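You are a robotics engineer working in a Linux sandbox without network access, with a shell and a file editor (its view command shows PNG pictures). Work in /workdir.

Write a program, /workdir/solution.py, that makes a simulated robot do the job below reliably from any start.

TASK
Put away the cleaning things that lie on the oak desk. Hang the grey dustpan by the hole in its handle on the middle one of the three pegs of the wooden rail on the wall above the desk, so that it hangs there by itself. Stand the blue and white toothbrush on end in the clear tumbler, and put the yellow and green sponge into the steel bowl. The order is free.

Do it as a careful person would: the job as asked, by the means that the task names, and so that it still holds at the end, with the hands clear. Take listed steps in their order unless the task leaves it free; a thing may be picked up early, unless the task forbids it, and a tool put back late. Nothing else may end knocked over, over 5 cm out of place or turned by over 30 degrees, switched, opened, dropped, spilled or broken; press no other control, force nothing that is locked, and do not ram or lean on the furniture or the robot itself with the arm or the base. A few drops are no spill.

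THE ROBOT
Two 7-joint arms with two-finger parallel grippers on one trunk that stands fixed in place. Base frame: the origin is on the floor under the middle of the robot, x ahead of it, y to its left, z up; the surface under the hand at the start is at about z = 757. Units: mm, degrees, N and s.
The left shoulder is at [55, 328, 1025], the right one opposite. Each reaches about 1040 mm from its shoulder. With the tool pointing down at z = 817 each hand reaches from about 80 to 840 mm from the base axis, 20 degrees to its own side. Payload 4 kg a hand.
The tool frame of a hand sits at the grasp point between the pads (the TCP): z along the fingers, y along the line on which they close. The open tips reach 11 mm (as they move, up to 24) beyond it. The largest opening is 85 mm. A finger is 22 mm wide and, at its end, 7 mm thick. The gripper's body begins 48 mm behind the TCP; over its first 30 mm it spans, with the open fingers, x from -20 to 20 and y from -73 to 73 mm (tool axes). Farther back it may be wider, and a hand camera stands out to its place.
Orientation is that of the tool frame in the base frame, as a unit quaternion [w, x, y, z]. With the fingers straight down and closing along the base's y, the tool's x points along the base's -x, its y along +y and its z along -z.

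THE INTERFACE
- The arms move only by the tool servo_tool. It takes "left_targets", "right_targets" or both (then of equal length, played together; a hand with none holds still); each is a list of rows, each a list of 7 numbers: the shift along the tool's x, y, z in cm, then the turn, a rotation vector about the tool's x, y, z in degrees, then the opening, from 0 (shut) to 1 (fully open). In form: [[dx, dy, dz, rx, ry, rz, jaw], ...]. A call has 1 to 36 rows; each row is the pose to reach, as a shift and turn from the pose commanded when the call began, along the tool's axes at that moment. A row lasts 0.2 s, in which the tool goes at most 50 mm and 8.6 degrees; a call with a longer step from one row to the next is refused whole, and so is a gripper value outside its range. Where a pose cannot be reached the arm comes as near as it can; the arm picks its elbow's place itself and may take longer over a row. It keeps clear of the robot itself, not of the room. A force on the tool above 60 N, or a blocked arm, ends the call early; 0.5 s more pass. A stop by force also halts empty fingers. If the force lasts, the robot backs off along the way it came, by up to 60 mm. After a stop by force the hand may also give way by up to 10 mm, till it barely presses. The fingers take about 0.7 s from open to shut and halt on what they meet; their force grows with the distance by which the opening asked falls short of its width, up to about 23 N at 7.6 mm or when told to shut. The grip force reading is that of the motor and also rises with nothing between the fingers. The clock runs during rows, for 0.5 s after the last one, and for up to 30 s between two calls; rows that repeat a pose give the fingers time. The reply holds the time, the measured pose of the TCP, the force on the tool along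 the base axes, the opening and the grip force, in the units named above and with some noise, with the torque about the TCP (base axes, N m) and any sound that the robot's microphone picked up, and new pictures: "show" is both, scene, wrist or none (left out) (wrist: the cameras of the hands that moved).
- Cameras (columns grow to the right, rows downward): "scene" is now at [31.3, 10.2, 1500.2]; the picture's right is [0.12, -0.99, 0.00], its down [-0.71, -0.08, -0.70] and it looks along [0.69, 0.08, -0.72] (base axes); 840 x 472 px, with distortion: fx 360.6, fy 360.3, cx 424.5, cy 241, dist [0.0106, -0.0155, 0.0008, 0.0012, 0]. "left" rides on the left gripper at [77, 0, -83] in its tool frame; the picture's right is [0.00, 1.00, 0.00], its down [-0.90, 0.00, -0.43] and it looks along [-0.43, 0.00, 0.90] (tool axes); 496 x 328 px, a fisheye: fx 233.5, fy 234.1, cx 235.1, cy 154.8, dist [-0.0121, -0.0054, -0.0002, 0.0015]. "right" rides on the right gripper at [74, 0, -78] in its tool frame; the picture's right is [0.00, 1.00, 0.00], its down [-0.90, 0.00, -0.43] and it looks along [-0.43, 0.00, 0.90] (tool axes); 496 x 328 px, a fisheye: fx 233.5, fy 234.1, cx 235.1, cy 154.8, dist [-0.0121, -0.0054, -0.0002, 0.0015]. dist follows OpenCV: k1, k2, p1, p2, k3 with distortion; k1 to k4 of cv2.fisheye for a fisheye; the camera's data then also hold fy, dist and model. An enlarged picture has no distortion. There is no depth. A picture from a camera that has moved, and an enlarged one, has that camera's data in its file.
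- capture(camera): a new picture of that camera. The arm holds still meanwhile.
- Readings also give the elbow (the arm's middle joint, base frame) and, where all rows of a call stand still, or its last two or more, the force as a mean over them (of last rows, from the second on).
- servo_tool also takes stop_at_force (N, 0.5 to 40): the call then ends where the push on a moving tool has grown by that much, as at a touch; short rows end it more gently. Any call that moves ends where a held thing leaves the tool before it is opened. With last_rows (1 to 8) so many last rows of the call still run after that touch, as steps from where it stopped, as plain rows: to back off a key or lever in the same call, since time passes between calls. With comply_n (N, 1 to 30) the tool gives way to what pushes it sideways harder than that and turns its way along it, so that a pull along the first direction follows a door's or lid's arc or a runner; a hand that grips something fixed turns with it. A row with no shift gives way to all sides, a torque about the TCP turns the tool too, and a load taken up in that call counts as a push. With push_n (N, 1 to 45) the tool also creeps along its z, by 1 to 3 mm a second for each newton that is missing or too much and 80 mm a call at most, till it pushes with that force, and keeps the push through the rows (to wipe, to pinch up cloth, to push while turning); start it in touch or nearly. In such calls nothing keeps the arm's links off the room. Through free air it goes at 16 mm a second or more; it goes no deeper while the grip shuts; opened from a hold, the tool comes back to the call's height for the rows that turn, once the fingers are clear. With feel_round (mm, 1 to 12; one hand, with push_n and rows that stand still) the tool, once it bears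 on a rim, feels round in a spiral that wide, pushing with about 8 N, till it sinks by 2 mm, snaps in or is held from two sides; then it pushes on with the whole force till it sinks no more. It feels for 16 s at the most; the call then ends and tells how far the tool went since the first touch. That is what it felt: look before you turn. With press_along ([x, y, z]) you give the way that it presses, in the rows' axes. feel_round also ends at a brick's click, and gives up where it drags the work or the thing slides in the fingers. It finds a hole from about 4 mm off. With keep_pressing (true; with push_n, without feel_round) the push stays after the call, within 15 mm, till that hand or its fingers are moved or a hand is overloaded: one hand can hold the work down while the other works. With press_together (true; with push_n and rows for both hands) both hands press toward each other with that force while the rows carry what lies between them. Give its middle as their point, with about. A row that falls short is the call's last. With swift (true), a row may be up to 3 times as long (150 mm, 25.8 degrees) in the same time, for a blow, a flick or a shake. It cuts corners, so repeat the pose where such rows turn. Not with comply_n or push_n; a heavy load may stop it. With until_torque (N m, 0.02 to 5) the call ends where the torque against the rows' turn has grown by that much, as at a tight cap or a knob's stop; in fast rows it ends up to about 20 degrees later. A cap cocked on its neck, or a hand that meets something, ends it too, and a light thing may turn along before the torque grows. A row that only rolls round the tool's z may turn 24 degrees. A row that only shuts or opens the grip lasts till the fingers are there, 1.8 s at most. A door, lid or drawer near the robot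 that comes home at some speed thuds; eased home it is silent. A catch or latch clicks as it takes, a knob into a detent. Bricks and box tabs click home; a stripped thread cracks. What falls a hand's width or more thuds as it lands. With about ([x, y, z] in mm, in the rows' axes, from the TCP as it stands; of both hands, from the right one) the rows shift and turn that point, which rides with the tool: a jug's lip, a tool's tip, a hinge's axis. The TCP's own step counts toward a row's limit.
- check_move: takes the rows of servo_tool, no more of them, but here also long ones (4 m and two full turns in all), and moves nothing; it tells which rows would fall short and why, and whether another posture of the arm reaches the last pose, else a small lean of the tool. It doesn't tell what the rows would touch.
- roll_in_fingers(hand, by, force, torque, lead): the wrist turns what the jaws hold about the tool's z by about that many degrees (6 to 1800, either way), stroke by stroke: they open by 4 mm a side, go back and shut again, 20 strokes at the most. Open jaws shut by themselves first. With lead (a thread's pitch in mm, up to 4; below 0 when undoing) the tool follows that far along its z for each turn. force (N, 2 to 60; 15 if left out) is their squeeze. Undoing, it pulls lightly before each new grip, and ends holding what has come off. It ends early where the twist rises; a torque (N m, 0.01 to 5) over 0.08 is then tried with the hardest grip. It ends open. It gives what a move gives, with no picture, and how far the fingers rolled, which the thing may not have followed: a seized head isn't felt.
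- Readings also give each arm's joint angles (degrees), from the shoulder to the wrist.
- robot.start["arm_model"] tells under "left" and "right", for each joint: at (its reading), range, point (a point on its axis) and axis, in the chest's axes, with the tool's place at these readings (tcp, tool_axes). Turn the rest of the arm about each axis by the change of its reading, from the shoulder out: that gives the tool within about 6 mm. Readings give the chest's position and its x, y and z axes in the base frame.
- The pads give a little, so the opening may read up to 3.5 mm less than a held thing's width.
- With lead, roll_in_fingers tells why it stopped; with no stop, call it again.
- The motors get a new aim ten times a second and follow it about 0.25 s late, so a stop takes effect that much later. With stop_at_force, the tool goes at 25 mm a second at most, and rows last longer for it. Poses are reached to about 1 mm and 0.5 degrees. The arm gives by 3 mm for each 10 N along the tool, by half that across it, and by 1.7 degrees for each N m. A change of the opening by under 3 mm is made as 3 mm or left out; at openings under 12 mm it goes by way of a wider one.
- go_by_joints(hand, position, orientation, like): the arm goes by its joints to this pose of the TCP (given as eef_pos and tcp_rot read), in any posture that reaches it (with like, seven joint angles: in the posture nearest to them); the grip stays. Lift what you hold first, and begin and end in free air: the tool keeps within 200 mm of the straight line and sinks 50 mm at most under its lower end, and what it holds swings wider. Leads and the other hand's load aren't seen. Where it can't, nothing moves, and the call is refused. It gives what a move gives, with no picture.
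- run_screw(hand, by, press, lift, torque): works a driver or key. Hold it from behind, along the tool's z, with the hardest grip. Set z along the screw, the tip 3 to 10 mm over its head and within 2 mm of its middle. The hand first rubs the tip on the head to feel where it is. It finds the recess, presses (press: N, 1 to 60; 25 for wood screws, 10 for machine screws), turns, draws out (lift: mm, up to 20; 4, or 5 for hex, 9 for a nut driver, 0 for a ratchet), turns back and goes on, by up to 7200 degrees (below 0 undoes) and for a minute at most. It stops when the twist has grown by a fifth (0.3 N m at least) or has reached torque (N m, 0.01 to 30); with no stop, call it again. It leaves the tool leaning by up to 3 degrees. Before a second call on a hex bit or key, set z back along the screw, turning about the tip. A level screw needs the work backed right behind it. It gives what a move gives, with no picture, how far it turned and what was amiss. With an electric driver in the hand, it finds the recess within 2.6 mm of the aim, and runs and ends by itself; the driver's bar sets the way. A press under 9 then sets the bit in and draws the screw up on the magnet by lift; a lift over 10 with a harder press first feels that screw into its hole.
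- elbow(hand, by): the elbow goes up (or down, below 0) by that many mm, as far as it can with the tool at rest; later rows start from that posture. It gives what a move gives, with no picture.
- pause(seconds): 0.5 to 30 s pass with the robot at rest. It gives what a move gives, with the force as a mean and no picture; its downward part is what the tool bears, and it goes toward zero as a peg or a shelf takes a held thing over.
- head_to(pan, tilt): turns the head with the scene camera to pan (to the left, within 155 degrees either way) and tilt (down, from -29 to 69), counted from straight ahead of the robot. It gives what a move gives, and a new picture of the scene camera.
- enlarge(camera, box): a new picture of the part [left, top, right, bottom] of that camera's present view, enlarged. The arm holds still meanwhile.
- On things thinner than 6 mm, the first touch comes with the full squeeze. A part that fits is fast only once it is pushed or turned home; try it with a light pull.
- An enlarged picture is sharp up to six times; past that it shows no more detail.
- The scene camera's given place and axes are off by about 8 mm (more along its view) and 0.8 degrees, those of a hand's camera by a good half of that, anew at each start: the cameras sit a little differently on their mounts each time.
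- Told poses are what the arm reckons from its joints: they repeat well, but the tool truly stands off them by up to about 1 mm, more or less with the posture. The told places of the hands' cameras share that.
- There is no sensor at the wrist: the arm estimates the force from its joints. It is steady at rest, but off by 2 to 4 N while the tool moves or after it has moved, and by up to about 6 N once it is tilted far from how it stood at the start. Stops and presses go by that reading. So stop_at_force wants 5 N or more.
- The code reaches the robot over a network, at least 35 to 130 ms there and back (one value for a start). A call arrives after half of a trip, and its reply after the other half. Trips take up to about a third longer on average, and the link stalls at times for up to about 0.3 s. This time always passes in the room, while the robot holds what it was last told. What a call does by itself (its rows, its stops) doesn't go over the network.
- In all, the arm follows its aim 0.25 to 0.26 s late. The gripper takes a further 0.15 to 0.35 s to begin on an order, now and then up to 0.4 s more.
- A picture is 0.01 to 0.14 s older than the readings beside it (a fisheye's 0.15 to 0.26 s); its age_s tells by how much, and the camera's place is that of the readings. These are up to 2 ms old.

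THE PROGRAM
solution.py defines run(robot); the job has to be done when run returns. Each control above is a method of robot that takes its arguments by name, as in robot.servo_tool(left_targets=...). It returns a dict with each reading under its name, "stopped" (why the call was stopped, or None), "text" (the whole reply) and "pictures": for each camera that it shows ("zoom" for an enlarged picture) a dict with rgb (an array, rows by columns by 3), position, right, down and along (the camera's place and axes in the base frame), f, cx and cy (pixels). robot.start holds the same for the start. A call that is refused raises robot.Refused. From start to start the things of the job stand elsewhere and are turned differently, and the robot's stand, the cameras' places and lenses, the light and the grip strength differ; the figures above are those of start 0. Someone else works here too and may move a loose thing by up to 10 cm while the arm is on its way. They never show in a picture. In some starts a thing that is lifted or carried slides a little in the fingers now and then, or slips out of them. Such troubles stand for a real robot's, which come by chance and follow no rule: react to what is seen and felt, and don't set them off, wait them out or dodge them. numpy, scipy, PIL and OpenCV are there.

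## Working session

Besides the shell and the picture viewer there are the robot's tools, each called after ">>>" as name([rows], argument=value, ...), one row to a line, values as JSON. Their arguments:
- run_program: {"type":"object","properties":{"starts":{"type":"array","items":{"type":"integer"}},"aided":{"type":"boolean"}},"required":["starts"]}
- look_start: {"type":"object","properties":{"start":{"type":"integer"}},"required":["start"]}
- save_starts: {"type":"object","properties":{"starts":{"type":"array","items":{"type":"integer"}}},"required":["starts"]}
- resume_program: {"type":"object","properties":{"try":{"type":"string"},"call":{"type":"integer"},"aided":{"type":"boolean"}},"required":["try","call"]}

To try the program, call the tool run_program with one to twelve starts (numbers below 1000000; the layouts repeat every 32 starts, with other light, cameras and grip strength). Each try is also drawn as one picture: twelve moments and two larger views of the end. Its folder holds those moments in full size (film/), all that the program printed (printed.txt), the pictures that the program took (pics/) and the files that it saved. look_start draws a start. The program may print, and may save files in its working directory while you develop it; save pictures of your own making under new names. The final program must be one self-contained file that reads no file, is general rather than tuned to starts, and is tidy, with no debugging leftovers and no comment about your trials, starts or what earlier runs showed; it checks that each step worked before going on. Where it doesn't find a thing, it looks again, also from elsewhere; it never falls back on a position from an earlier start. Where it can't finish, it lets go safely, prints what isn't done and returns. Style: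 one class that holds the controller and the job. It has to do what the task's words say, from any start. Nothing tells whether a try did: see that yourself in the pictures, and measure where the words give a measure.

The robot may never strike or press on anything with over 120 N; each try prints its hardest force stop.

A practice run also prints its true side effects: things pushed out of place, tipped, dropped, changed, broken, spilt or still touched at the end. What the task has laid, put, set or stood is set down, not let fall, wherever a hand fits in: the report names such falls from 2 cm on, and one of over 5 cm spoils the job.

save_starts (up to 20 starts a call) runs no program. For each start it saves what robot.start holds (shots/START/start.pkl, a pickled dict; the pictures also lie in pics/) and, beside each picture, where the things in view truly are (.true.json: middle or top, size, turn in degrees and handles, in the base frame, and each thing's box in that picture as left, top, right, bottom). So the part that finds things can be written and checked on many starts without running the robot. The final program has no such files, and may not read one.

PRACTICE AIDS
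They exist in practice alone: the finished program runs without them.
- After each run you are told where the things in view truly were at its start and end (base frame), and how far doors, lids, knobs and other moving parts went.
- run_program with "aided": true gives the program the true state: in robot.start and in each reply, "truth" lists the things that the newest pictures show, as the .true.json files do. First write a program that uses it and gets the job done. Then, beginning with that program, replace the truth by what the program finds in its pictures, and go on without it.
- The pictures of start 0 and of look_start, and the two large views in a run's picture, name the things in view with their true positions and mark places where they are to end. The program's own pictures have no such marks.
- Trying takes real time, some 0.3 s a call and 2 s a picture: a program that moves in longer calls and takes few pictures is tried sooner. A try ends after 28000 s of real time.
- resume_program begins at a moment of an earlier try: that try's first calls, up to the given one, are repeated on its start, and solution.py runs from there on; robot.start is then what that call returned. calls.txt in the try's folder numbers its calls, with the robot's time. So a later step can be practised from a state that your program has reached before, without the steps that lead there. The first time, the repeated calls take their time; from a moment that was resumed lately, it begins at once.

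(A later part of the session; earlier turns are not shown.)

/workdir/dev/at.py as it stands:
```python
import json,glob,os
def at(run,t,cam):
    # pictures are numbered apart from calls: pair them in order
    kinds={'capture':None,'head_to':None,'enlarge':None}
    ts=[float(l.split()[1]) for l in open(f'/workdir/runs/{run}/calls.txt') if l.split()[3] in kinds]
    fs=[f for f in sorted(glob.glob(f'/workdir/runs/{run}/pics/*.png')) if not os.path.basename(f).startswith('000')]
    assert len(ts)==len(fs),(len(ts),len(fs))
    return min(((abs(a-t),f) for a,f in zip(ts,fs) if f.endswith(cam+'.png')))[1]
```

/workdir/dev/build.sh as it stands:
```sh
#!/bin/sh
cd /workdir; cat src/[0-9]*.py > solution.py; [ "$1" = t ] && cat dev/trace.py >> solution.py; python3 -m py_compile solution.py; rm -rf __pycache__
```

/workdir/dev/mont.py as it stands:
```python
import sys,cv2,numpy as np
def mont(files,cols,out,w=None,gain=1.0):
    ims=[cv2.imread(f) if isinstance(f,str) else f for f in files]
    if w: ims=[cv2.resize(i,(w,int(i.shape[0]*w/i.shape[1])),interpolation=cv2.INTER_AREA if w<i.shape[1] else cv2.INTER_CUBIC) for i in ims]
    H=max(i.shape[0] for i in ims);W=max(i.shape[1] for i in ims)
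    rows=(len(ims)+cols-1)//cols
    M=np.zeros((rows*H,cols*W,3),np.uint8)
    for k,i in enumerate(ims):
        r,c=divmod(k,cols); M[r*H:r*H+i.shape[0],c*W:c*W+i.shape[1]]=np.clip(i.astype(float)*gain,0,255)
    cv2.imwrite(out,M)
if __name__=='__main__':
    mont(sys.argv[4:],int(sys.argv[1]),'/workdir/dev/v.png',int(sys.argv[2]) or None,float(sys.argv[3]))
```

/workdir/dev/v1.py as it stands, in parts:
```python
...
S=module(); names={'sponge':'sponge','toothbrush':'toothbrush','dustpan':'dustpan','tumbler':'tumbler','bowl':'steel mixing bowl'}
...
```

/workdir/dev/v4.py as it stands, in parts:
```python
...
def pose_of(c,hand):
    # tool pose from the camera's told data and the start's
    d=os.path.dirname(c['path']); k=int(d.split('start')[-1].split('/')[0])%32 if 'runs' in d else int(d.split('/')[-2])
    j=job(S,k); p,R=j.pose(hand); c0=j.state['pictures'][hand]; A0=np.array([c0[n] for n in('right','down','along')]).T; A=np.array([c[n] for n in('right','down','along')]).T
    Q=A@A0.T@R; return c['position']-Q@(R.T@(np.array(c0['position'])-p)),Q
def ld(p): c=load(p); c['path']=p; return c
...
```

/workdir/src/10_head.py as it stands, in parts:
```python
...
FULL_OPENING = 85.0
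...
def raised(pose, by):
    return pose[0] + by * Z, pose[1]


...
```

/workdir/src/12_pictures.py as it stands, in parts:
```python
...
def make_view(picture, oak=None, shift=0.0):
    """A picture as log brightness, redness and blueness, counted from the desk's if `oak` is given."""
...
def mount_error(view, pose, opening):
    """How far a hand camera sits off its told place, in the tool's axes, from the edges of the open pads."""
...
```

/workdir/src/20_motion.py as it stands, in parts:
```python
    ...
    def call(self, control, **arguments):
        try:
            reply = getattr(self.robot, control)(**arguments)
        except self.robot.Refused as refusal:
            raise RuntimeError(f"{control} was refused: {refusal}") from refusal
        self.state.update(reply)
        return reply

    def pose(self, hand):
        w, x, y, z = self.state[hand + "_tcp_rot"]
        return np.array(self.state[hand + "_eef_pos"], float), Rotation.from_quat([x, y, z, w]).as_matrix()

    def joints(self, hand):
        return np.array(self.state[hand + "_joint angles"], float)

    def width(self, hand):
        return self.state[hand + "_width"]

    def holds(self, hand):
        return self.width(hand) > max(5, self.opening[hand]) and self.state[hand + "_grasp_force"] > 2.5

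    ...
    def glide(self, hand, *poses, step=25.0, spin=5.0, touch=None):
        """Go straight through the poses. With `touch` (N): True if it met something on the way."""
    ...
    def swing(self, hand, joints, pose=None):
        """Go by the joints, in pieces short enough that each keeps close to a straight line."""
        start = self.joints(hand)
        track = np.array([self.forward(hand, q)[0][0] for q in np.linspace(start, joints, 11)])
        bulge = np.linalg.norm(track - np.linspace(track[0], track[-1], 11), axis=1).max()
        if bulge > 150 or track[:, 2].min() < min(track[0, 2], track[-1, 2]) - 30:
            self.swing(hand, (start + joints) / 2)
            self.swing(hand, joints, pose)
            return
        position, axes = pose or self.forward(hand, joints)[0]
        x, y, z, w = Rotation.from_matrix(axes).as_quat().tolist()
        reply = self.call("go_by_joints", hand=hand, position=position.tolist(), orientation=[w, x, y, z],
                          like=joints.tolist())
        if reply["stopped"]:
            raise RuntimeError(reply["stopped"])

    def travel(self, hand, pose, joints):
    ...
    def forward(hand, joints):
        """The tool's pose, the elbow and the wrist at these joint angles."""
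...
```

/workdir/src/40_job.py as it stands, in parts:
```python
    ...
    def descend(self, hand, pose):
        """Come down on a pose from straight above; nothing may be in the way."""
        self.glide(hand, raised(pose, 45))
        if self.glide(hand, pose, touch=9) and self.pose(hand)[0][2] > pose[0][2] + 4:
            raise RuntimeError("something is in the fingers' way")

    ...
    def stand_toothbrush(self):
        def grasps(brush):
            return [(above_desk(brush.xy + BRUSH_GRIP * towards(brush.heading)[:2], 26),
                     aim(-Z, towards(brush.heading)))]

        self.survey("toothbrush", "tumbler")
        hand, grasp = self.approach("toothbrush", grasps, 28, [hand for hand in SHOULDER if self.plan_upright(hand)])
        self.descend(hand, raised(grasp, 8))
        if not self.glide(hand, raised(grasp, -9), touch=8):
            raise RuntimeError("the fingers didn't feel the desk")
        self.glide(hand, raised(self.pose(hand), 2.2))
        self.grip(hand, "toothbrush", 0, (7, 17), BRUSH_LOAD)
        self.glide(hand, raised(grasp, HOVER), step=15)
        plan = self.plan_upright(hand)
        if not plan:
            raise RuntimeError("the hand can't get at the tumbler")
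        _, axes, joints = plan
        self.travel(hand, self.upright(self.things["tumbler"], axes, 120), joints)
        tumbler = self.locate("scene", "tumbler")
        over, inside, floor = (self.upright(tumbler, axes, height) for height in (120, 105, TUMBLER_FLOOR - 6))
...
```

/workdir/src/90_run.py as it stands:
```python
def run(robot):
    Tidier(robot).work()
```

```bash
cd /workdir; awk '$1>215 && $1<300' runs/017_start3/all.txt | cut -c1-330
```

```text
217.7 go_by l [ 399.9  470.  1130. ] z[-0.  0. -1.] w85.3 g0 F[-0.4, 0.0, -0.1] q[-19   7   4  83   0  90  23] 
218.8 head_to 
218.8 capture scene
220.1 head_to 
224.5 go_by r [ 538.9  -20.7 1042.6] z[-0.  0. -1.] w85.3 g0 F[0.4, -1.5, 0.6] q[  32   37   -1   54    0   89 -108] 
227.5 go_by r [381.9 305.8 842.9] z[ 0. -0. -1.] w85.3 g0 F[1.0, -1.6, -1.1] q[ 63  71  -2  20   2  88 -65] 
227.5 capture right
231.4 go_by r [ 536.3  -16.6 1043.3] z[ 0. -0. -1.] w85.3 g0 F[2.0, 0.3, -0.6] q[ 33  37  -1  54   1  89 -34] 
233.9 go_by r [ 399.7 -310.3 1130. ] z[ 0. -0. -1.] w85.3 g0 F[0.6, 0.0, -0.3] q[ 7  3  4 88  0 89 -3] 
237.6 go_by l [379.2 320.8 842.8] z[-0.  0. -1.] w85.3 g0 F[0.2, -0.4, -0.1] q[  1  21  -1 126   0  33  -1] 
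237.6 capture left
239.9 go_by l [386.6 302.5 843.1] z[-0.  0. -1.] w85.3 g0 F[0.2, 0.4, -0.5] q[  4  22  -1 125   1  33  -4] 
239.9 capture left
242.8 servo l [386.5 302.7 843.2] z[-0.  0. -1.] w28.4 g0 F[0.3, 0.4, -0.4] q[  4  22  -1 125   0  33  -4] 
244.0 servo l [386.9 300.6 835.5] z[-0.  0. -1.] w28.4 g0 F[0.0, 0.9, -0.8] q[  4  23  -1 125   0  32  -5] 
246.4 servo l [387.2 301.3 791.4] z[ 0. -0. -1.] w28.4 g0 F[-0.5, 0.3, 0.4] q[  4  29   0 128   1  22  -4] 
247.8 servo l [386.6 301.3 780.8] z[-0.  0. -1.] w28.4 g0 F[-1.0, -0.2, 1.2] q[  4  31  -1 128   1  21  -4] stopped in row 3 (left hand): the force on the tool changed 
249.0 servo l [387.4 301.6 782.9] z[-0.  0. -1.] w28.4 g0 F[-0.6, 0.0, -0.2] q[  4  31  -1 128   1  21  -4] 
250.4 servo l [387.5 301.6 782.9] z[-0.  0. -1.] w9.7 g32 F[-0.7, 0.1, 0.0] q[  4  31  -1 128   1  21  -4] 
252.4 servo l [386.5 301.4 843.3] z[-0.  0. -1.] w9.7 g32 F[-0.7, 1.4, -0.9] q[  4  22  -1 125   1  33  -4] 
252.4 REFUSED go_by_joints {'hand': 'left', 'position': [577.2499999999999, -8.996650923854077, 1072.8224810302036], 'orientation': [-0.4206032261161532, -0.5684126372457634, 0.568412637245764, -0.4206032261161532], 'like': [4.644392463709623, 39.29157725920415, -6.318428742070289e-17, 87.28720424408891, -78.80523924627171, 76.3
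253.5 go_by l [386.3 301.4 842.8] z[-0.  0. -1.] w9.7 g32 F[-0.7, 1.5, -1.0] q[  4  22  -1 125   1  33  -4] 
256.6 servo l [387.9 301.5 782.7] z[ 0. -0. -1.] w9.7 g32 F[-1.1, 0.4, 2.6] q[  4  31   0 128   1  21  -4] 
257.8 servo l [387.6 301.5 780.6] z[ 0. -0. -1.] w35.1 g0 F[-1.1, 0.7, -0.5] q[  4  31   0 128   1  20  -5] 
259.3 servo l [388.4 301.5 841.5] z[ 0. -0. -1.] w35.1 g0 F[0.0, 1.1, -0.1] q[  4  22  -1 125   1  32  -4] 
263.1 go_by l [ 399.6  470.6 1129.9] z[ 0.  0. -1.] w35.1 g0 F[-0.6, 0.0, -1.0] q[-20   7   3  84   0  89  23] 
264.6 servo l [ 400.   470.1 1129.9] z[ 0.  0. -1.] w84.8 g0 F[-0.5, 0.2, -0.9] q[-20   7   3  84   0  89  23] 
265.7 head_to 
271.3 go_by r [382.  297.5 843.1] z[ 0. -0. -1.] w85.3 g0 F[-0.6, -2.7, -1.9] q[ 63  68   1  26  -1  85 -65] 
271.3 capture right
274.2 go_by r [378.7 312.1 842.9] z[ 0. -0. -1.] w85.3 g0 F[-0.7, 0.1, -0.6] q[ 64  73   2  16  -1  91 -66] 
274.2 capture right
277.1 servo r [378.9 312.2 843.5] z[ 0.  0. -1.] w28.0 g0 F[-1.0, 0.4, 0.0] q[ 64  73   2  16  -1  91 -66] 
278.3 servo r [379.  312.6 835.2] z[-0.  0. -1.] w28.0 g0 F[-1.8, -1.4, -0.8] q[ 64  74   1  16  -2  90 -65] 
281.3 servo r [379.  311.9 790.7] z[-0. -0. -1.] w28.0 g0 F[0.4, 0.1, -1.0] q[ 64  74   1  22  -1  83 -65] 
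282.8 servo r [379.6 312.7 784.4] z[-0. -0. -1.] w28.0 g0 F[-0.6, -1.4, -0.4] q[ 64  75   1  22  -1  83 -65] stopped in row 3 (right hand): the force on the tool changed
284.0 servo r [379.7 312.6 786.2] z[ 0. -0. -1.] w28.0 g0 F[-0.9, -1.2, -1.3] q[ 64  75   1  22  -1  83 -65] 
285.2 servo r [379.8 313.  788. ] z[ 0.  0. -1.] w0.0 g22 F[-0.1, 0.1, 1.4] q[ 64  75   1  22  -1  83 -65] 
286.6 servo r [379.6 312.3 786. ] z[ 0. -0. -1.] w24.8 g0 F[-1.0, -1.1, -1.0] q[ 64  74   1  23  -1  82 -65] 
288.2 servo r [379.8 312.2 847.1] z[ 0.  0. -1.] w24.8 g0 F[1.5, -0.6, -2.8] q[ 64  73   2  15  -1  92 -65] 
290.8 go_by r [ 542.4  -14.2 1048.2] z[-0.  0. -1.] w24.8 g0 F[1.9, -3.0, -1.7] q[ 33  38   0  51   0  90 -34] 
293.3 go_by r [ 399.8 -310.1 1130.6] z[ 0.  0. -1.] w24.8 g0 F[0.6, -1.0, -1.0] q[ 7  3  5 88  0 89 -3] 
295.1 servo r [ 400.  -309.8 1130.5] z[ 0.  0. -1.] w85.3 g0 F[0.6, -1.0, -1.0] q[ 7  3  5 88  0 89 -3] 
296.2 head_to 
```

```bash
cd /workdir; for r in 014_start10 014_start13 014_start5 014_start4 012_start6; do echo "== $r"; grep -E "grip|trouble" runs/$r/trace.txt 2>/dev/null | awk '{printf "%s | ", $0}' | tr -s ' '; echo; done; grep REFUSED runs/017_start3/all.txt | sed -E 's/([0-9]+\.[0-9])[0-9]+/\1/g' | cut -c1-330
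```

```text
== 014_start10
 37.7 grip r [410.4 55. 783.7] w45.3 f8 | 98.9 grip l [610.5 149.7 804.9] w21.6 f43 | 129.6 grip r [569.1 108.4 805.2] w21.9 f43 | 190.4 grip l [482.2 410.8 782.7] w10.8 f43 | 197.9 after trouble | 213.9 grip l [475.5 412.9 782.6] w10.5 f43 | 229.4 after trouble | 245.0 grip l [475.1 415.5 783.2] w10.5 f42 | 253.0 after trouble | 273.6 grip l [477.9 416. 782.9] w10.8 f42 | 280.6 after trouble | 301.6 grip l [481.7 412.9 782.9] w10.8 f42 | 317.0 after trouble | 332.6 grip l [479.4 413.9 782.6] w10.8 f42 | 339.1 after trouble | 360.1 grip l [485.3 413. 782.5] w10.8 f43 | 375.3 after trouble | 392.1 grip l [483.5 413. 782.9] w10.8 f43 | 408.4 after trouble | 425.6 grip l [484.8 411.2 782.8] w10.8 f43 | 440.6 after trouble | 456.2 grip l [480.4 413.9 783.1] w10.5 f43 | 463.5 after trouble | 
== 014_start13
 32.5 grip r [398.1 121.8 783.1] w46.0 f7 | 83.0 grip l [560.6 199.1 805.1] w21.6 f28 | 111.6 grip r [541.4 158.2 805.7] w21.6 f28 | 130.2 after trouble | 150.1 grip l [458.8 494.5 782.9] w10.3 f27 | 156.9 after trouble | 176.9 grip l [605.9 292.5 804.8] w21.6 f28 | 200.8 grip r [525.7 171.8 805.5] w22.1 f28 | 261.8 grip l [459.3 493. 783. ] w10.3 f28 | 273.2 after trouble | 289.3 grip l [480.2 400.5 782.9] w10.3 f28 | 296.7 after trouble | 313.3 grip l [483.9 400.4 782.7] w10.3 f28 | 
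== 014_start5
 34.1 grip r [397.2 61. 784. ] w44.8 f8 | 95.5 grip r [559. 148.4 805.2] w21.6 f32 | 160.5 grip l [345.8 288.2 783.1] w10.8 f32 | 169.3 after trouble | 194.6 after trouble | 215.4 after trouble | 232.0 grip r [349. 282.2 782.1] w10.4 f31 | 257.6 after trouble | 278.2 after trouble | 294.5 grip r [349.7 287.9 781.9] w10.8 f32 | 309.4 after trouble | 335.6 after trouble | 356.4 after trouble | 377.3 after trouble | 394.1 grip r [350.1 296.7 782.1] w10.8 f31 | 421.1 after trouble | 
== 014_start4
 31.2 grip r [373.5 160.2 783.2] w46.0 f8 | 90.6 grip l [554.3 198.5 804.7] w21.6 f25 | 121.1 grip r [539.9 158.9 805.5] w21.6 f25 | 196.2 after trouble | 213.8 grip l [506.7 349.6 783.1] w10.4 f25 | 227.2 after trouble | 243.8 grip l [504.4 352.8 782.8] w10.0 f26 | 258.2 after trouble | 274.4 grip l [500.3 352.6 782.9] w10.4 f26 | 288.9 after trouble | 305.5 grip l [498.7 354.6 783.1] w10.4 f26 | 318.6 after trouble | 335.1 grip l [496.6 356.9 782.9] w10.0 f26 | 
== 012_start6

252.4 REFUSED go_by_joints {'hand': 'left', 'position': [577.2, -8.9, 1072.8], 'orientation': [-0.4, -0.5, 0.5, -0.4], 'like': [4.6, 39.2, -6.3e-17, 87.2, -78.8, 76.3, 124.5]} from [  4.1  21.8  -0.9 124.9   0.6  33.4  -4.1]
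327.5 REFUSED go_by_joints {'hand': 'left', 'position': [577.2, -8.9, 1072.8], 'orientation': [-0.4, -0.5, 0.5, -0.4], 'like': [4.6, 39.2, -6.3e-17, 87.2, -78.8, 76.3, 124.5]} from [  3.5  21.8  -0.4 125.    0.2  33.1  -6. ]
371.6 REFUSED go_by_joints {'hand': 'left', 'position': [577.2, -8.9, 1072.8], 'orientation': [-0.4, -0.5, 0.5, -0.4], 'like': [4.6, 39.2, -6.3e-17, 87.2, -78.8, 76.3, 124.5]} from [  4.6  21.8  -0.5 125.2   0.   32.8  -6.2]
443.9 REFUSED go_by_joints {'hand': 'left', 'position': [576.4, -8.2, 1072.8], 'orientation': [0.4, 0.5, -0.5, 0.4], 'like': [4.5, 39.2, -1.4e-15, 87.4, -78.7, 76.3, 124.6]} from [  3.8  21.9  -0.4 124.8   0.   33.5  -6.8]
```

```bash
cd /workdir; grep -E "spong|grip|trouble|bowl h|area" runs/014_start8/trace.txt | tr -s ' ' | awk '{printf "%s | ", $0}'; echo; python3 - <<'EOF'
import sys; sys.path.insert(0,'dev')
from at import at
import subprocess
r='014_start8'
fs=[at(r,28,'right'),at(r,220,'scene'),at(r,222,'right'),at(r,222,'left'),at(r,245,'left'),at(r,288,'right')]
print(fs)
subprocess.run(['python3','dev/mont.py','3','500','1.2']+fs)
EOF
```

```text
 27.1 spong h 0.97 [359.8 162.7] 62.6 |  32.5 grip l [363.8 169.4 783.2] w44.7 f8 |  49.2 after trouble |  90.0 grip l [558.7 197.4 805.6] w21.9 f45 | 118.2 grip r [514. 180. 805.2] w21.9 f45 | 178.4 grip l [438.1 158.7 781.5] w10.5 f45 | 208.2 area 678 | 208.2 area 673 | 216.0 spong h 1.01 [363.5 165.5] 62.6 | 233.4 after trouble | 240.4 spong h 1.00 [364. 164.4] 61.3 | 254.8 after trouble | 261.3 spong h 1.01 [364.7 165.7] 61.3 | 276.2 after trouble | 282.6 spong h 1.01 [365.3 165.3] 61.3 | 288.7 grip r [361.9 158.7 782.9] w44.4 f9 | 297.0 bowl h 0.70 [ 345.8 -229.2] 0.0 | 306.7 area 6959 | 
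['/workdir/runs/014_start8/pics/007_right.png', '/workdir/runs/014_start8/pics/124_scene.png', '/workdir/runs/014_start8/pics/128_right.png', '/workdir/runs/014_start8/pics/121_left.png', '/workdir/runs/014_start8/pics/121_left.png', '/workdir/runs/014_start8/pics/169_right.png']
```

View /workdir/dev/v.png

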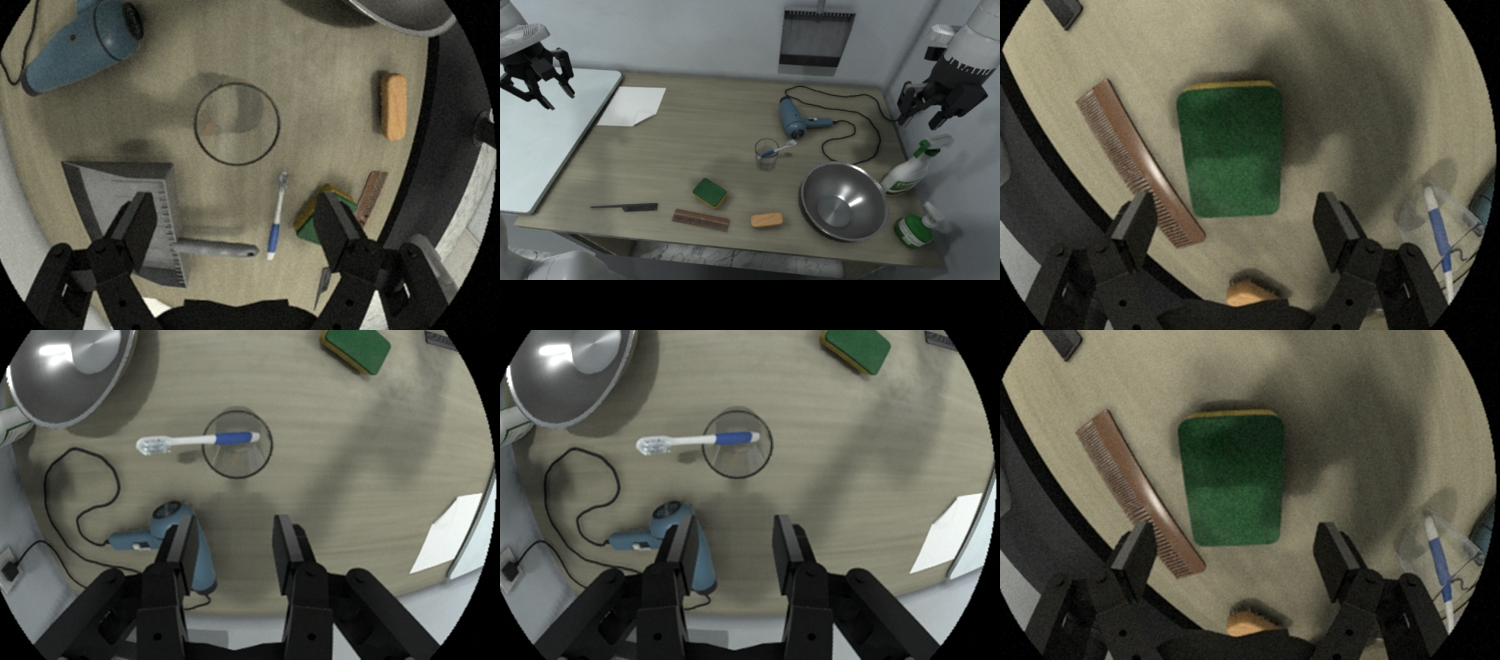

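```bash
cd /workdir; python3 - <<'EOF'
def sub(p,a,b):
    s=open(p).read(); assert s.count(a)==1,(p,a,s.count(a)); open(p,'w').write(s.replace(a,b))
m='src/20_motion.py'; j='src/40_job.py'
sub(m,'return self.width(hand) > max(5, self.opening[hand]) and self.state[hand + "_grasp_force"] > 2.5','return self.width(hand) > 5 and self.state[hand + "_grasp_force"] > 2.5')
sub(m,'''        if bulge > 150 or track[:, 2].min() < min(track[0, 2], track[-1, 2]) - 30:
            self.swing(hand, (start + joints) / 2)
            self.swing(hand, joints, pose)
            return
        position, axes = pose or self.forward(hand, joints)[0]
        x, y, z, w = Rotation.from_matrix(axes).as_quat().tolist()
        reply = self.call("go_by_joints", hand=hand, position=position.tolist(), orientation=[w, x, y, z],
                          like=joints.tolist())
        if reply["stopped"]:
            raise RuntimeError(reply["stopped"])
''','''        if bulge < 150 and track[:, 2].min() > min(track[0, 2], track[-1, 2]) - 30:
            position, axes = pose or self.forward(hand, joints)[0]
            x, y, z, w = Rotation.from_matrix(axes).as_quat().tolist()
            try:
                stopped = self.call("go_by_joints", hand=hand, position=position.tolist(), orientation=[w, x, y, z],
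                                    like=joints.tolist())["stopped"]
            except RuntimeError:
                if np.abs(joints - start).max() < 20:
                    raise
            else:
                if stopped:
                    raise RuntimeError(stopped)
                return
        self.swing(hand, (start + joints) / 2)
        self.swing(hand, joints, pose)
''')
sub(j,'''        self.descend(hand, raised(grasp, 8))
        if not self.glide(hand, raised(grasp, -9), touch=8):
            raise RuntimeError("the fingers didn't feel the desk")
        self.glide(hand, raised(self.pose(hand), 2.2))
''','''        self.descend(hand, raised(grasp, 3))
        self.call("servo_tool", **{hand + "_targets": [[0] * 6 + [28 / FULL_OPENING]] * 6}, push_n=6)
''')
EOF
dev/build.sh t
```

```text
(no output)
```

>>> resume_program(try="014_start3", call=76)

```text
start 3: the program ran to its end; ended at 282 s after 47 calls; force stops 0; side effects: none; picture: runs/018_start3/film.png
truly, at the start (base frame, mm): dustpan middle [692.0, 200.0, 789.0], turned 0.0 degrees; middle peg top [982.0, -150.0, 1226.0], turned -90.0 degrees; toothbrush middle [354.0, 310.0, 765.0], turned -1.0 degrees; tumbler middle [566.0, 7.0, 803.0], turned -126.0 degrees; sponge middle [417.0, 114.0, 773.0]; steel mixing bowl middle [450.0, -220.0, 807.0], turned -91.0 degrees; surface spray bottle trigger middle [487.0, -401.0, 982.0], turned to -0.0 degrees (shut 0.0, open 20.0); soap dispenser pump middle [349.0, -425.0, 915.0], slid to -0.0 (shut 0.0, open 13.0); surface spray bottle middle [500.0, -435.0, 892.0], turned -70.0 degrees; soap dispenser middle [340.0, -430.0, 825.0], turned -150.0 degrees; tail comb middle [345.0, 430.0, 759.0], turned -82.0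 degrees; comb middle [330.0, 180.0, 759.0], turned -96.0 degrees
truly, at the end (base frame, mm): dustpan middle [973.0, -150.0, 1064.0], turned -180.0 degrees; toothbrush middle [559.0, -18.0, 847.0], turned -104.0 degrees; tumbler middle [566.0, 7.0, 803.0], turned -126.0 degrees; sponge middle [448.0, -224.0, 778.0]; steel mixing bowl middle [450.0, -220.0, 807.0], turned -91.0 degrees; surface spray bottle trigger middle [487.0, -401.0, 982.0], turned to -0.0 degrees (shut 0.0, open 20.0); soap dispenser pump middle [349.0, -425.0, 915.0], slid to -0.0 (shut 0.0, open 13.0); surface spray bottle middle [500.0, -435.0, 892.0], turned -70.0 degrees; soap dispenser middle [340.0, -430.0, 825.0], turned -150.0 degrees; tail comb middle [345.0, 430.0, 759.0], turned -82.0 degrees
truly, parts that move: surface spray bottle trigger turns from 0 (shut) to 20 (open) degrees: -0 at the start, -0 to -0 on the way, -0 at the end; soap dispenser pump slides from 0 (shut) to 13 (open) mm: -0 at the start, -0 to -0 on the way, -0 at the end; hair dryer switch slides from 0 (shut) to 20 (open) mm: -0 at the start, -0 to -0 on the way, -0 at the end
All three things are put away.
```

```bash
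cd /workdir; awk '$1>215' runs/018_start3/all.txt | sed -E 's/([0-9]+\.[0-9])[0-9]+/\1/g' | cut -c1-300; grep tooth runs/018_start3/trace.txt
```

```text
217.7 go_by l [ 399.6  470.2 1130.1] z[ 0. -0. -1.] w85.3 g0 F[0.0, 0.3, -0.1] q[-19   7   4  83  -1  90  24] 
218.8 head_to 
218.8 capture scene
220.1 head_to 
224.5 go_by r [ 541.   -22.6 1043. ] z[-0.  0. -1.] w85.3 g0 F[0.7, -1.5, 0.5] q[  30   38   -3   53    0   89 -110] 
227.4 go_by r [382.7 305.7 842.9] z[-0. -0. -1.] w85.3 g0 F[0.4, -0.6, 0.2] q[ 63  72  -1  19   1  89 -66] 
227.4 capture right
231.3 go_by r [ 538.6  -16.9 1043.8] z[ 0. -0. -1.] w85.3 g0 F[2.7, -0.3, -0.6] q[ 33  38  -1  53   1  89 -35] 
233.7 go_by r [ 399.8 -310.6 1130.3] z[ 0.  0. -1.] w85.3 g0 F[0.0, -0.5, 0.6] q[ 6  4  4 87  0 89 -3] 
237.4 go_by l [377.8 320.4 842.7] z[ 0. -0. -1.] w85.3 g0 F[0.6, -0.5, -0.5] q[  0  21  -2 127   1  32  -1] 
237.4 capture left
239.7 go_by l [386.8 302.8 843.2] z[ 0. -0. -1.] w85.3 g0 F[-0.1, 0.5, -0.6] q[  5  22   0 125   0  33  -3] 
239.7 capture left
242.6 servo l [386.7 303.  843.4] z[ 0. -0. -1.] w28.4 g0 F[0.0, 0.6, -0.6] q[  4  22   0 125   0  33  -3] 
243.8 servo l [387.6 300.5 830.1] z[ 0. -0. -1.] w28.4 g0 F[-0.6, 0.2, -0.5] q[  5  24   0 126   0  30  -3] 
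246.2 servo l [388.1 300.8 786.4] z[-0.  0. -1.] w28.4 g0 F[-0.5, 0.7, 0.0] q[  5  30   0 128   0  22  -4] 
247.9 servo l [388.5 300.6 780.9] z[-0.  0. -1.] w28.4 g1 F[-0.1, -0.9, 4.8] q[  5  31   0 128   0  21  -3] 
249.5 servo l [388.8 300.6 781.4] z[-0.  0. -1.] w9.2 g32 F[-1.6, -1.3, 7.6] q[  5  31   0 128   0  21  -3] 
251.5 servo l [387.  301.1 840.3] z[-0.  0. -1.] w9.2 g32 F[-0.6, 0.5, -1.5] q[  5  22   0 125   0  33  -4] 
251.5 REFUSED go_by_joints {'hand': 'left', 'position': [577.2, -7.4, 1072.8], 'orientation': [0.4, 0.5, -0.5, 0.4], 'like': [4.4, 39.2, -1.0e-16, 87.3, -78.7, 76.4, 124.5]} from [  5.3  22.2   0.5 125.   -0.1  33.   -3.7]
256.0 go_by l [455.  135.7 893. ] z[-0.1 -0.5 -0.9] w9.2 g32 F[0.9, 1.8, -1.0] q[  4  31   0 106 -39  54  60] 
260.1 go_by l [ 577.5   -8.  1073.1] z[ 0.  -1.  -0.3] w9.2 g32 F[1.9, 3.0, -1.9] q[  3  39  -3  87 -78  75 124] 
261.6 go_by l [577.   -7.5 992.1] z[ 0.  -1.  -0.3] w9.2 g32 F[0.6, 2.2, -1.4] q[  3  47  -3  91 -80  73 135] 
261.6 capture scene
263.0 servo l [577.9  -7.5 978.6] z[ 0.  -1.  -0.3] w9.2 g32 F[0.6, 2.5, -2.5] q[  3  48  -3  91 -81  73 137] 
267.2 servo l [578.5  -7.4 898.7] z[ 0.  -1.  -0.3] w9.2 g32 F[0.8, 2.5, -2.0] q[  3  57  -3  91 -83  71 146] stopped in row 6 (left hand): the force on the tool changed 
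268.6 servo l [578.5  -7.4 898.8] z[ 0.  -1.  -0.3] w40.0 g0 F[0.7, 2.6, -1.9] q[  3  57  -3  91 -83  71 146] 
270.4 servo l [578.6  51.3 948.5] z[ 0.  -1.  -0.3] w40.0 g0 F[1.0, 2.3, -2.4] q[ -3  51  -1  92 -77  77 142] 
271.8 go_by l [ 578.6   51.2 1028.4] z[ 0.  -1.  -0.3] w40.0 g0 F[0.8, 2.5, -2.2] q[ -3  43  -2  90 -75  79 132] 
274.5 go_by l [517.9   7.9 979.1] z[-0.3 -0.5 -0.8] w40.0 g0 F[2.3, 2.0, -0.8] q[ 15  44  -1  67 -37  85 139] 
277.3 go_by l [ 577.9   -1.4 1017. ] z[-0.  0. -1.] w40.0 g0 F[-0.2, 0.4, -0.8] q[ 32  46  -2  43   1  91 147] 
277.3 capture left
280.6 go_by l [ 399.5  470.4 1130.2] z[ 0. -0. -1.] w40.0 g0 F[-0.8, -0.1, 0.3] q[-22   7   2  83   0  89 143] 
281.7 head_to 
227.4 tooth h 0.82 [262.6 323.6] -1.4
237.4 tooth h 0.80 [272.1 305.2] -1.4
239.7 tooth h 0.79 [272.7 303.7] -1.4
```

```bash
cd /workdir; cat dev/h1.py; ls runs/018_start3/pics/*.png | head -5; python3 dev/mont.py 2 600 1.2 runs/014_start3/pics/000_left.png runs/014_start3/pics/000_right.png $(ls runs/018_start3/pics/*left.png | head -1) $(ls runs/018_start3/pics/*right.png | head -1)
```

```text
from v4 import *
from mont import mont
def vw(run,f,cam='right'):
    p=f'../runs/{run}/pics/'; c=ld(p+f+'.png'); c0=ld(p+f'000_{cam}.png'); e=S.mount_error(S.make_view(c0),pose_of(c0,cam),85.2); pose=pose_of(c,cam)
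    return c,S.make_view(c,oak_of(c0),pose[1]@e),pose
if __name__=='__main__':
  ims=[]
  for run,f in (('011_start7','031_right'),('011_start7','046_right'),('011_start7','047_zoom'),('011_start6','050_right'),('011_start6','065_right'),('011_start6','066_zoom')):
    c,v,pose=vw(run,f); s=0.125; ys,xs=np.meshgrid(np.arange(-18,18,s),np.arange(98,0,-s)); P=pose[0]+np.dstack([xs,ys,np.full_like(xs,-0.5)])@pose[1].T
    uv=S.project(v,P).astype(np.float32); im=cv2.remap(c['rgb'][...,::-1].copy(),uv,None,cv2.INTER_CUBIC)
    for x in range(0,98,5):
        r=int((98-x)/s); cv2.line(im,(0,r),(10,r),(0,0,255)); cv2.putText(im,str(x),(12,r+4),0,0.4,(0,0,255))
        for y in (-10,0,10): cv2.circle(im,(int((y+18)/s),r),1,(0,255,255),-1)
    ims.append(im)
    L=S.sample(v,P); g=np.sqrt(sum(cv2.Sobel(cv2.GaussianBlur(np.nan_to_num(l),(0,0),2),-1,1,0)**2 for l in L))
    out=[]
    for x in (87,85,83,81,79,77,75,70,65,60,50,40,30,20):
        r=int((98-x)/s); row=g[r-2:r+3].mean(0); lo=0 if x>80 else 8; Y=ys[0]
        a=Y[np.argmax(row*((Y<-lo)&(Y>-14)))]; b=Y[np.argmax(row*((Y>lo)&(Y<14)))]; out.append('%d:%.1f(%.1f)'%(x,(b-a)/2,(a+b)/2))
    print(run,f,pose[1].T@(v.eye-pose[0]),*out)
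  mont(ims,6,'v.png',None,1.3)
runs/018_start3/pics/105_scene.png
runs/018_start3/pics/106_left.png
runs/018_start3/pics/107_right.png
runs/018_start3/pics/108_scene.png
runs/018_start3/pics/109_scene.png
```

View /workdir/dev/v.png

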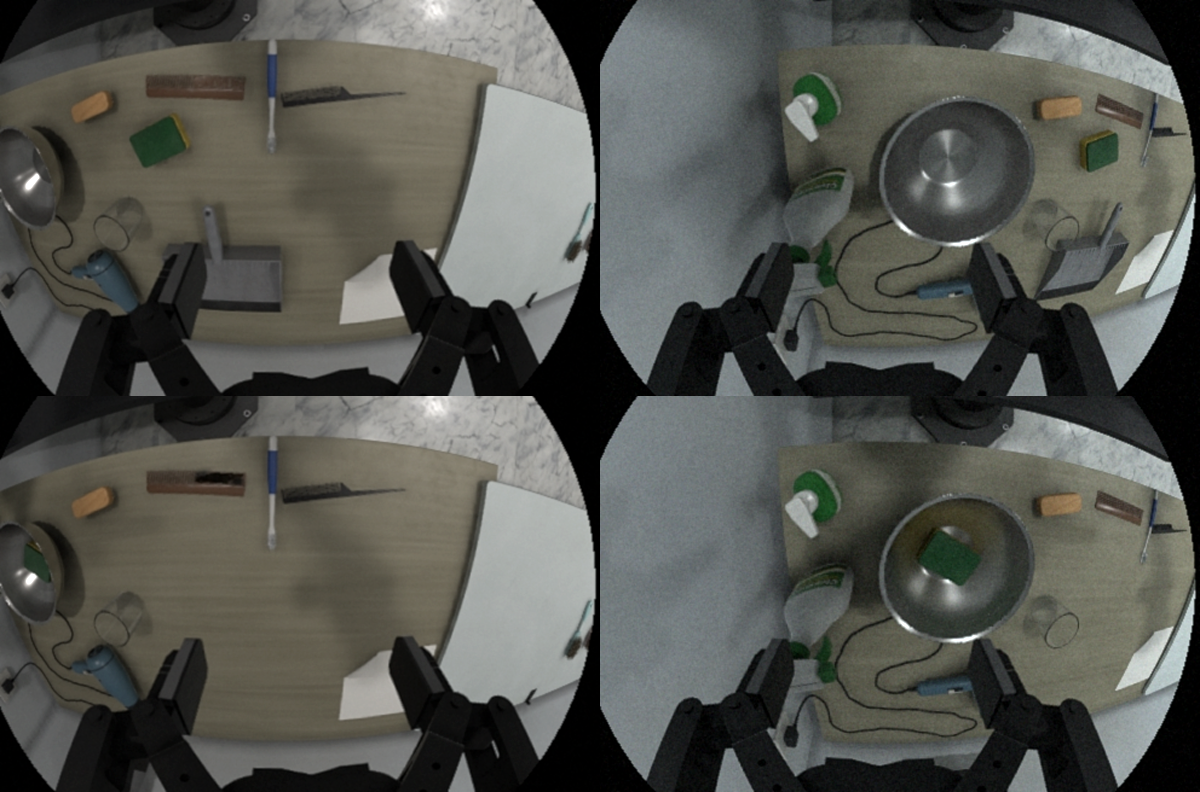

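```bash
cd /workdir/dev; cat v4.py | head -30; python3 - <<'EOF'
from h1 import *
for f,cam in (('014_start3/pics/000_left','left'),('018_start3/pics/106_left','left'),('014_start3/pics/000_right','right'),('018_start3/pics/107_right','right')):
    c=ld('../runs/'+f+'.png'); print(f,S.mount_error(S.make_view(c),pose_of(c,cam),85.2), c['position'])
EOF
head -3 ../runs/018_start3/trace.txt; head -3 ../runs/014_start3/trace.txt
```

```text
from v1 import *
import os
MOUNT={}
def pose_of(c,hand):
    # tool pose from the camera's told data and the start's
    d=os.path.dirname(c['path']); k=int(d.split('start')[-1].split('/')[0])%32 if 'runs' in d else int(d.split('/')[-2])
    j=job(S,k); p,R=j.pose(hand); c0=j.state['pictures'][hand]; A0=np.array([c0[n] for n in('right','down','along')]).T; A=np.array([c[n] for n in('right','down','along')]).T
    Q=A@A0.T@R; return c['position']-Q@(R.T@(np.array(c0['position'])-p)),Q
def ld(p): c=load(p); c['path']=p; return c
if __name__=='__main__':
  E={'left':[],'right':[]}
  for k in range(32):
    for h in E:
        j=job(S,k); t0=time.time(); E[h].append(S.mount_error(S.make_view(j.state['pictures'][h]),j.pose(h),j.width(h)))
  print(time.time()-t0)
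  for h in E: e=np.array(E[h]); print(h,e.mean(0),e.std(0),np.abs(e).max(0)); print(e.T)
  for run,fs in (('009_start6',['000_left','008_left','000_right','043_right','049_right']),('011_start7',['000_right','008_right','022_right']),('008_start2',['000_left','006_left'])):
    for f in fs:
        c=ld(f'../runs/{run}/pics/{f}.png'); print(run,f,S.mount_error(S.make_view(c),pose_of(c,f[4:]),85.1))
  def go(run,items):
    for f,n,xy,y in items:
        p=f'../runs/{run}/pics/'; c=ld(p+f+'.png'); c0=ld(p+'000_'+f[4:]+'.png'); e=S.mount_error(S.make_view(c0),pose_of(c0,f[4:]),85.2)
        xy=np.array(xy,float)-S.towards(y)[:2]*{'dustpan':157,'toothbrush':95}.get(n,0); out=[]
        for sh in (0,pose_of(c,f[4:])[1]@e):
            v=S.make_view(c,oak_of(c0),sh); q,t=getattr(S,'find_'+n)(v,xy+S.towards(y)[:2]*{'dustpan':100,'toothbrush':95}.get(n,0),np.array([1,1.])*{'dustpan':260,'bowl':260}.get(n,200),{'bowl':2,'dustpan':1.5}.get(n,1))
            out+=['%.2f'%q,(t.xy-xy)@S.turn([0,0,1],y)[:2,:2],'%.1f'%S.wrap(t.heading-y)]
        print(run,f,n,*out)
  go('009_start6',[('008_left','toothbrush',(450,450),-49),('016_left','toothbrush',(450,450),-49),('043_right','sponge',(452,152),107.6),('049_right','sponge',(452,152),107.6),('059_right','bowl',(400,-230),0),('065_right','bowl',(400,-230),0)])
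  go('008_start2',[(f,'toothbrush',(384,370),-106) for f in('006_left','015_left')])
  go('009_start1',[(os.path.basename(f)[:-4],'toothbrush',(490,394),56) for f in sorted(glob.glob('../runs/009_start1/pics/*left.png'))[1:4]])
014_start3/pics/000_left [ 3.8 -6.2  0.8] [ 297.   334.9 1211.8]
018_start3/pics/106_left [ 4.  -6.2  0.2] [ 295.9  334.9 1212.7]
014_start3/pics/000_right [ 7.5  2.8 -4.2] [ 296.3 -336.2 1212. ]
018_start3/pics/107_right [ 7.8  2.8 -4.5] [ 295.9 -335.6 1213. ]
199.0 bowl H 0.41 [ 447. -227.] 0.0
213.9 tumbl h 0.58 [577.5  -1.2] 0.0
218.8 tumbl H 0.78 [567.5   1.2] 0.0
  6.3 bowl H 0.59 [ 447. -229.] 0.0
 13.0 tumbl h 0.84 [565.5   7. ] 0.0
 17.0 tumbl H 0.75 [567.5   2. ] 0.0
```

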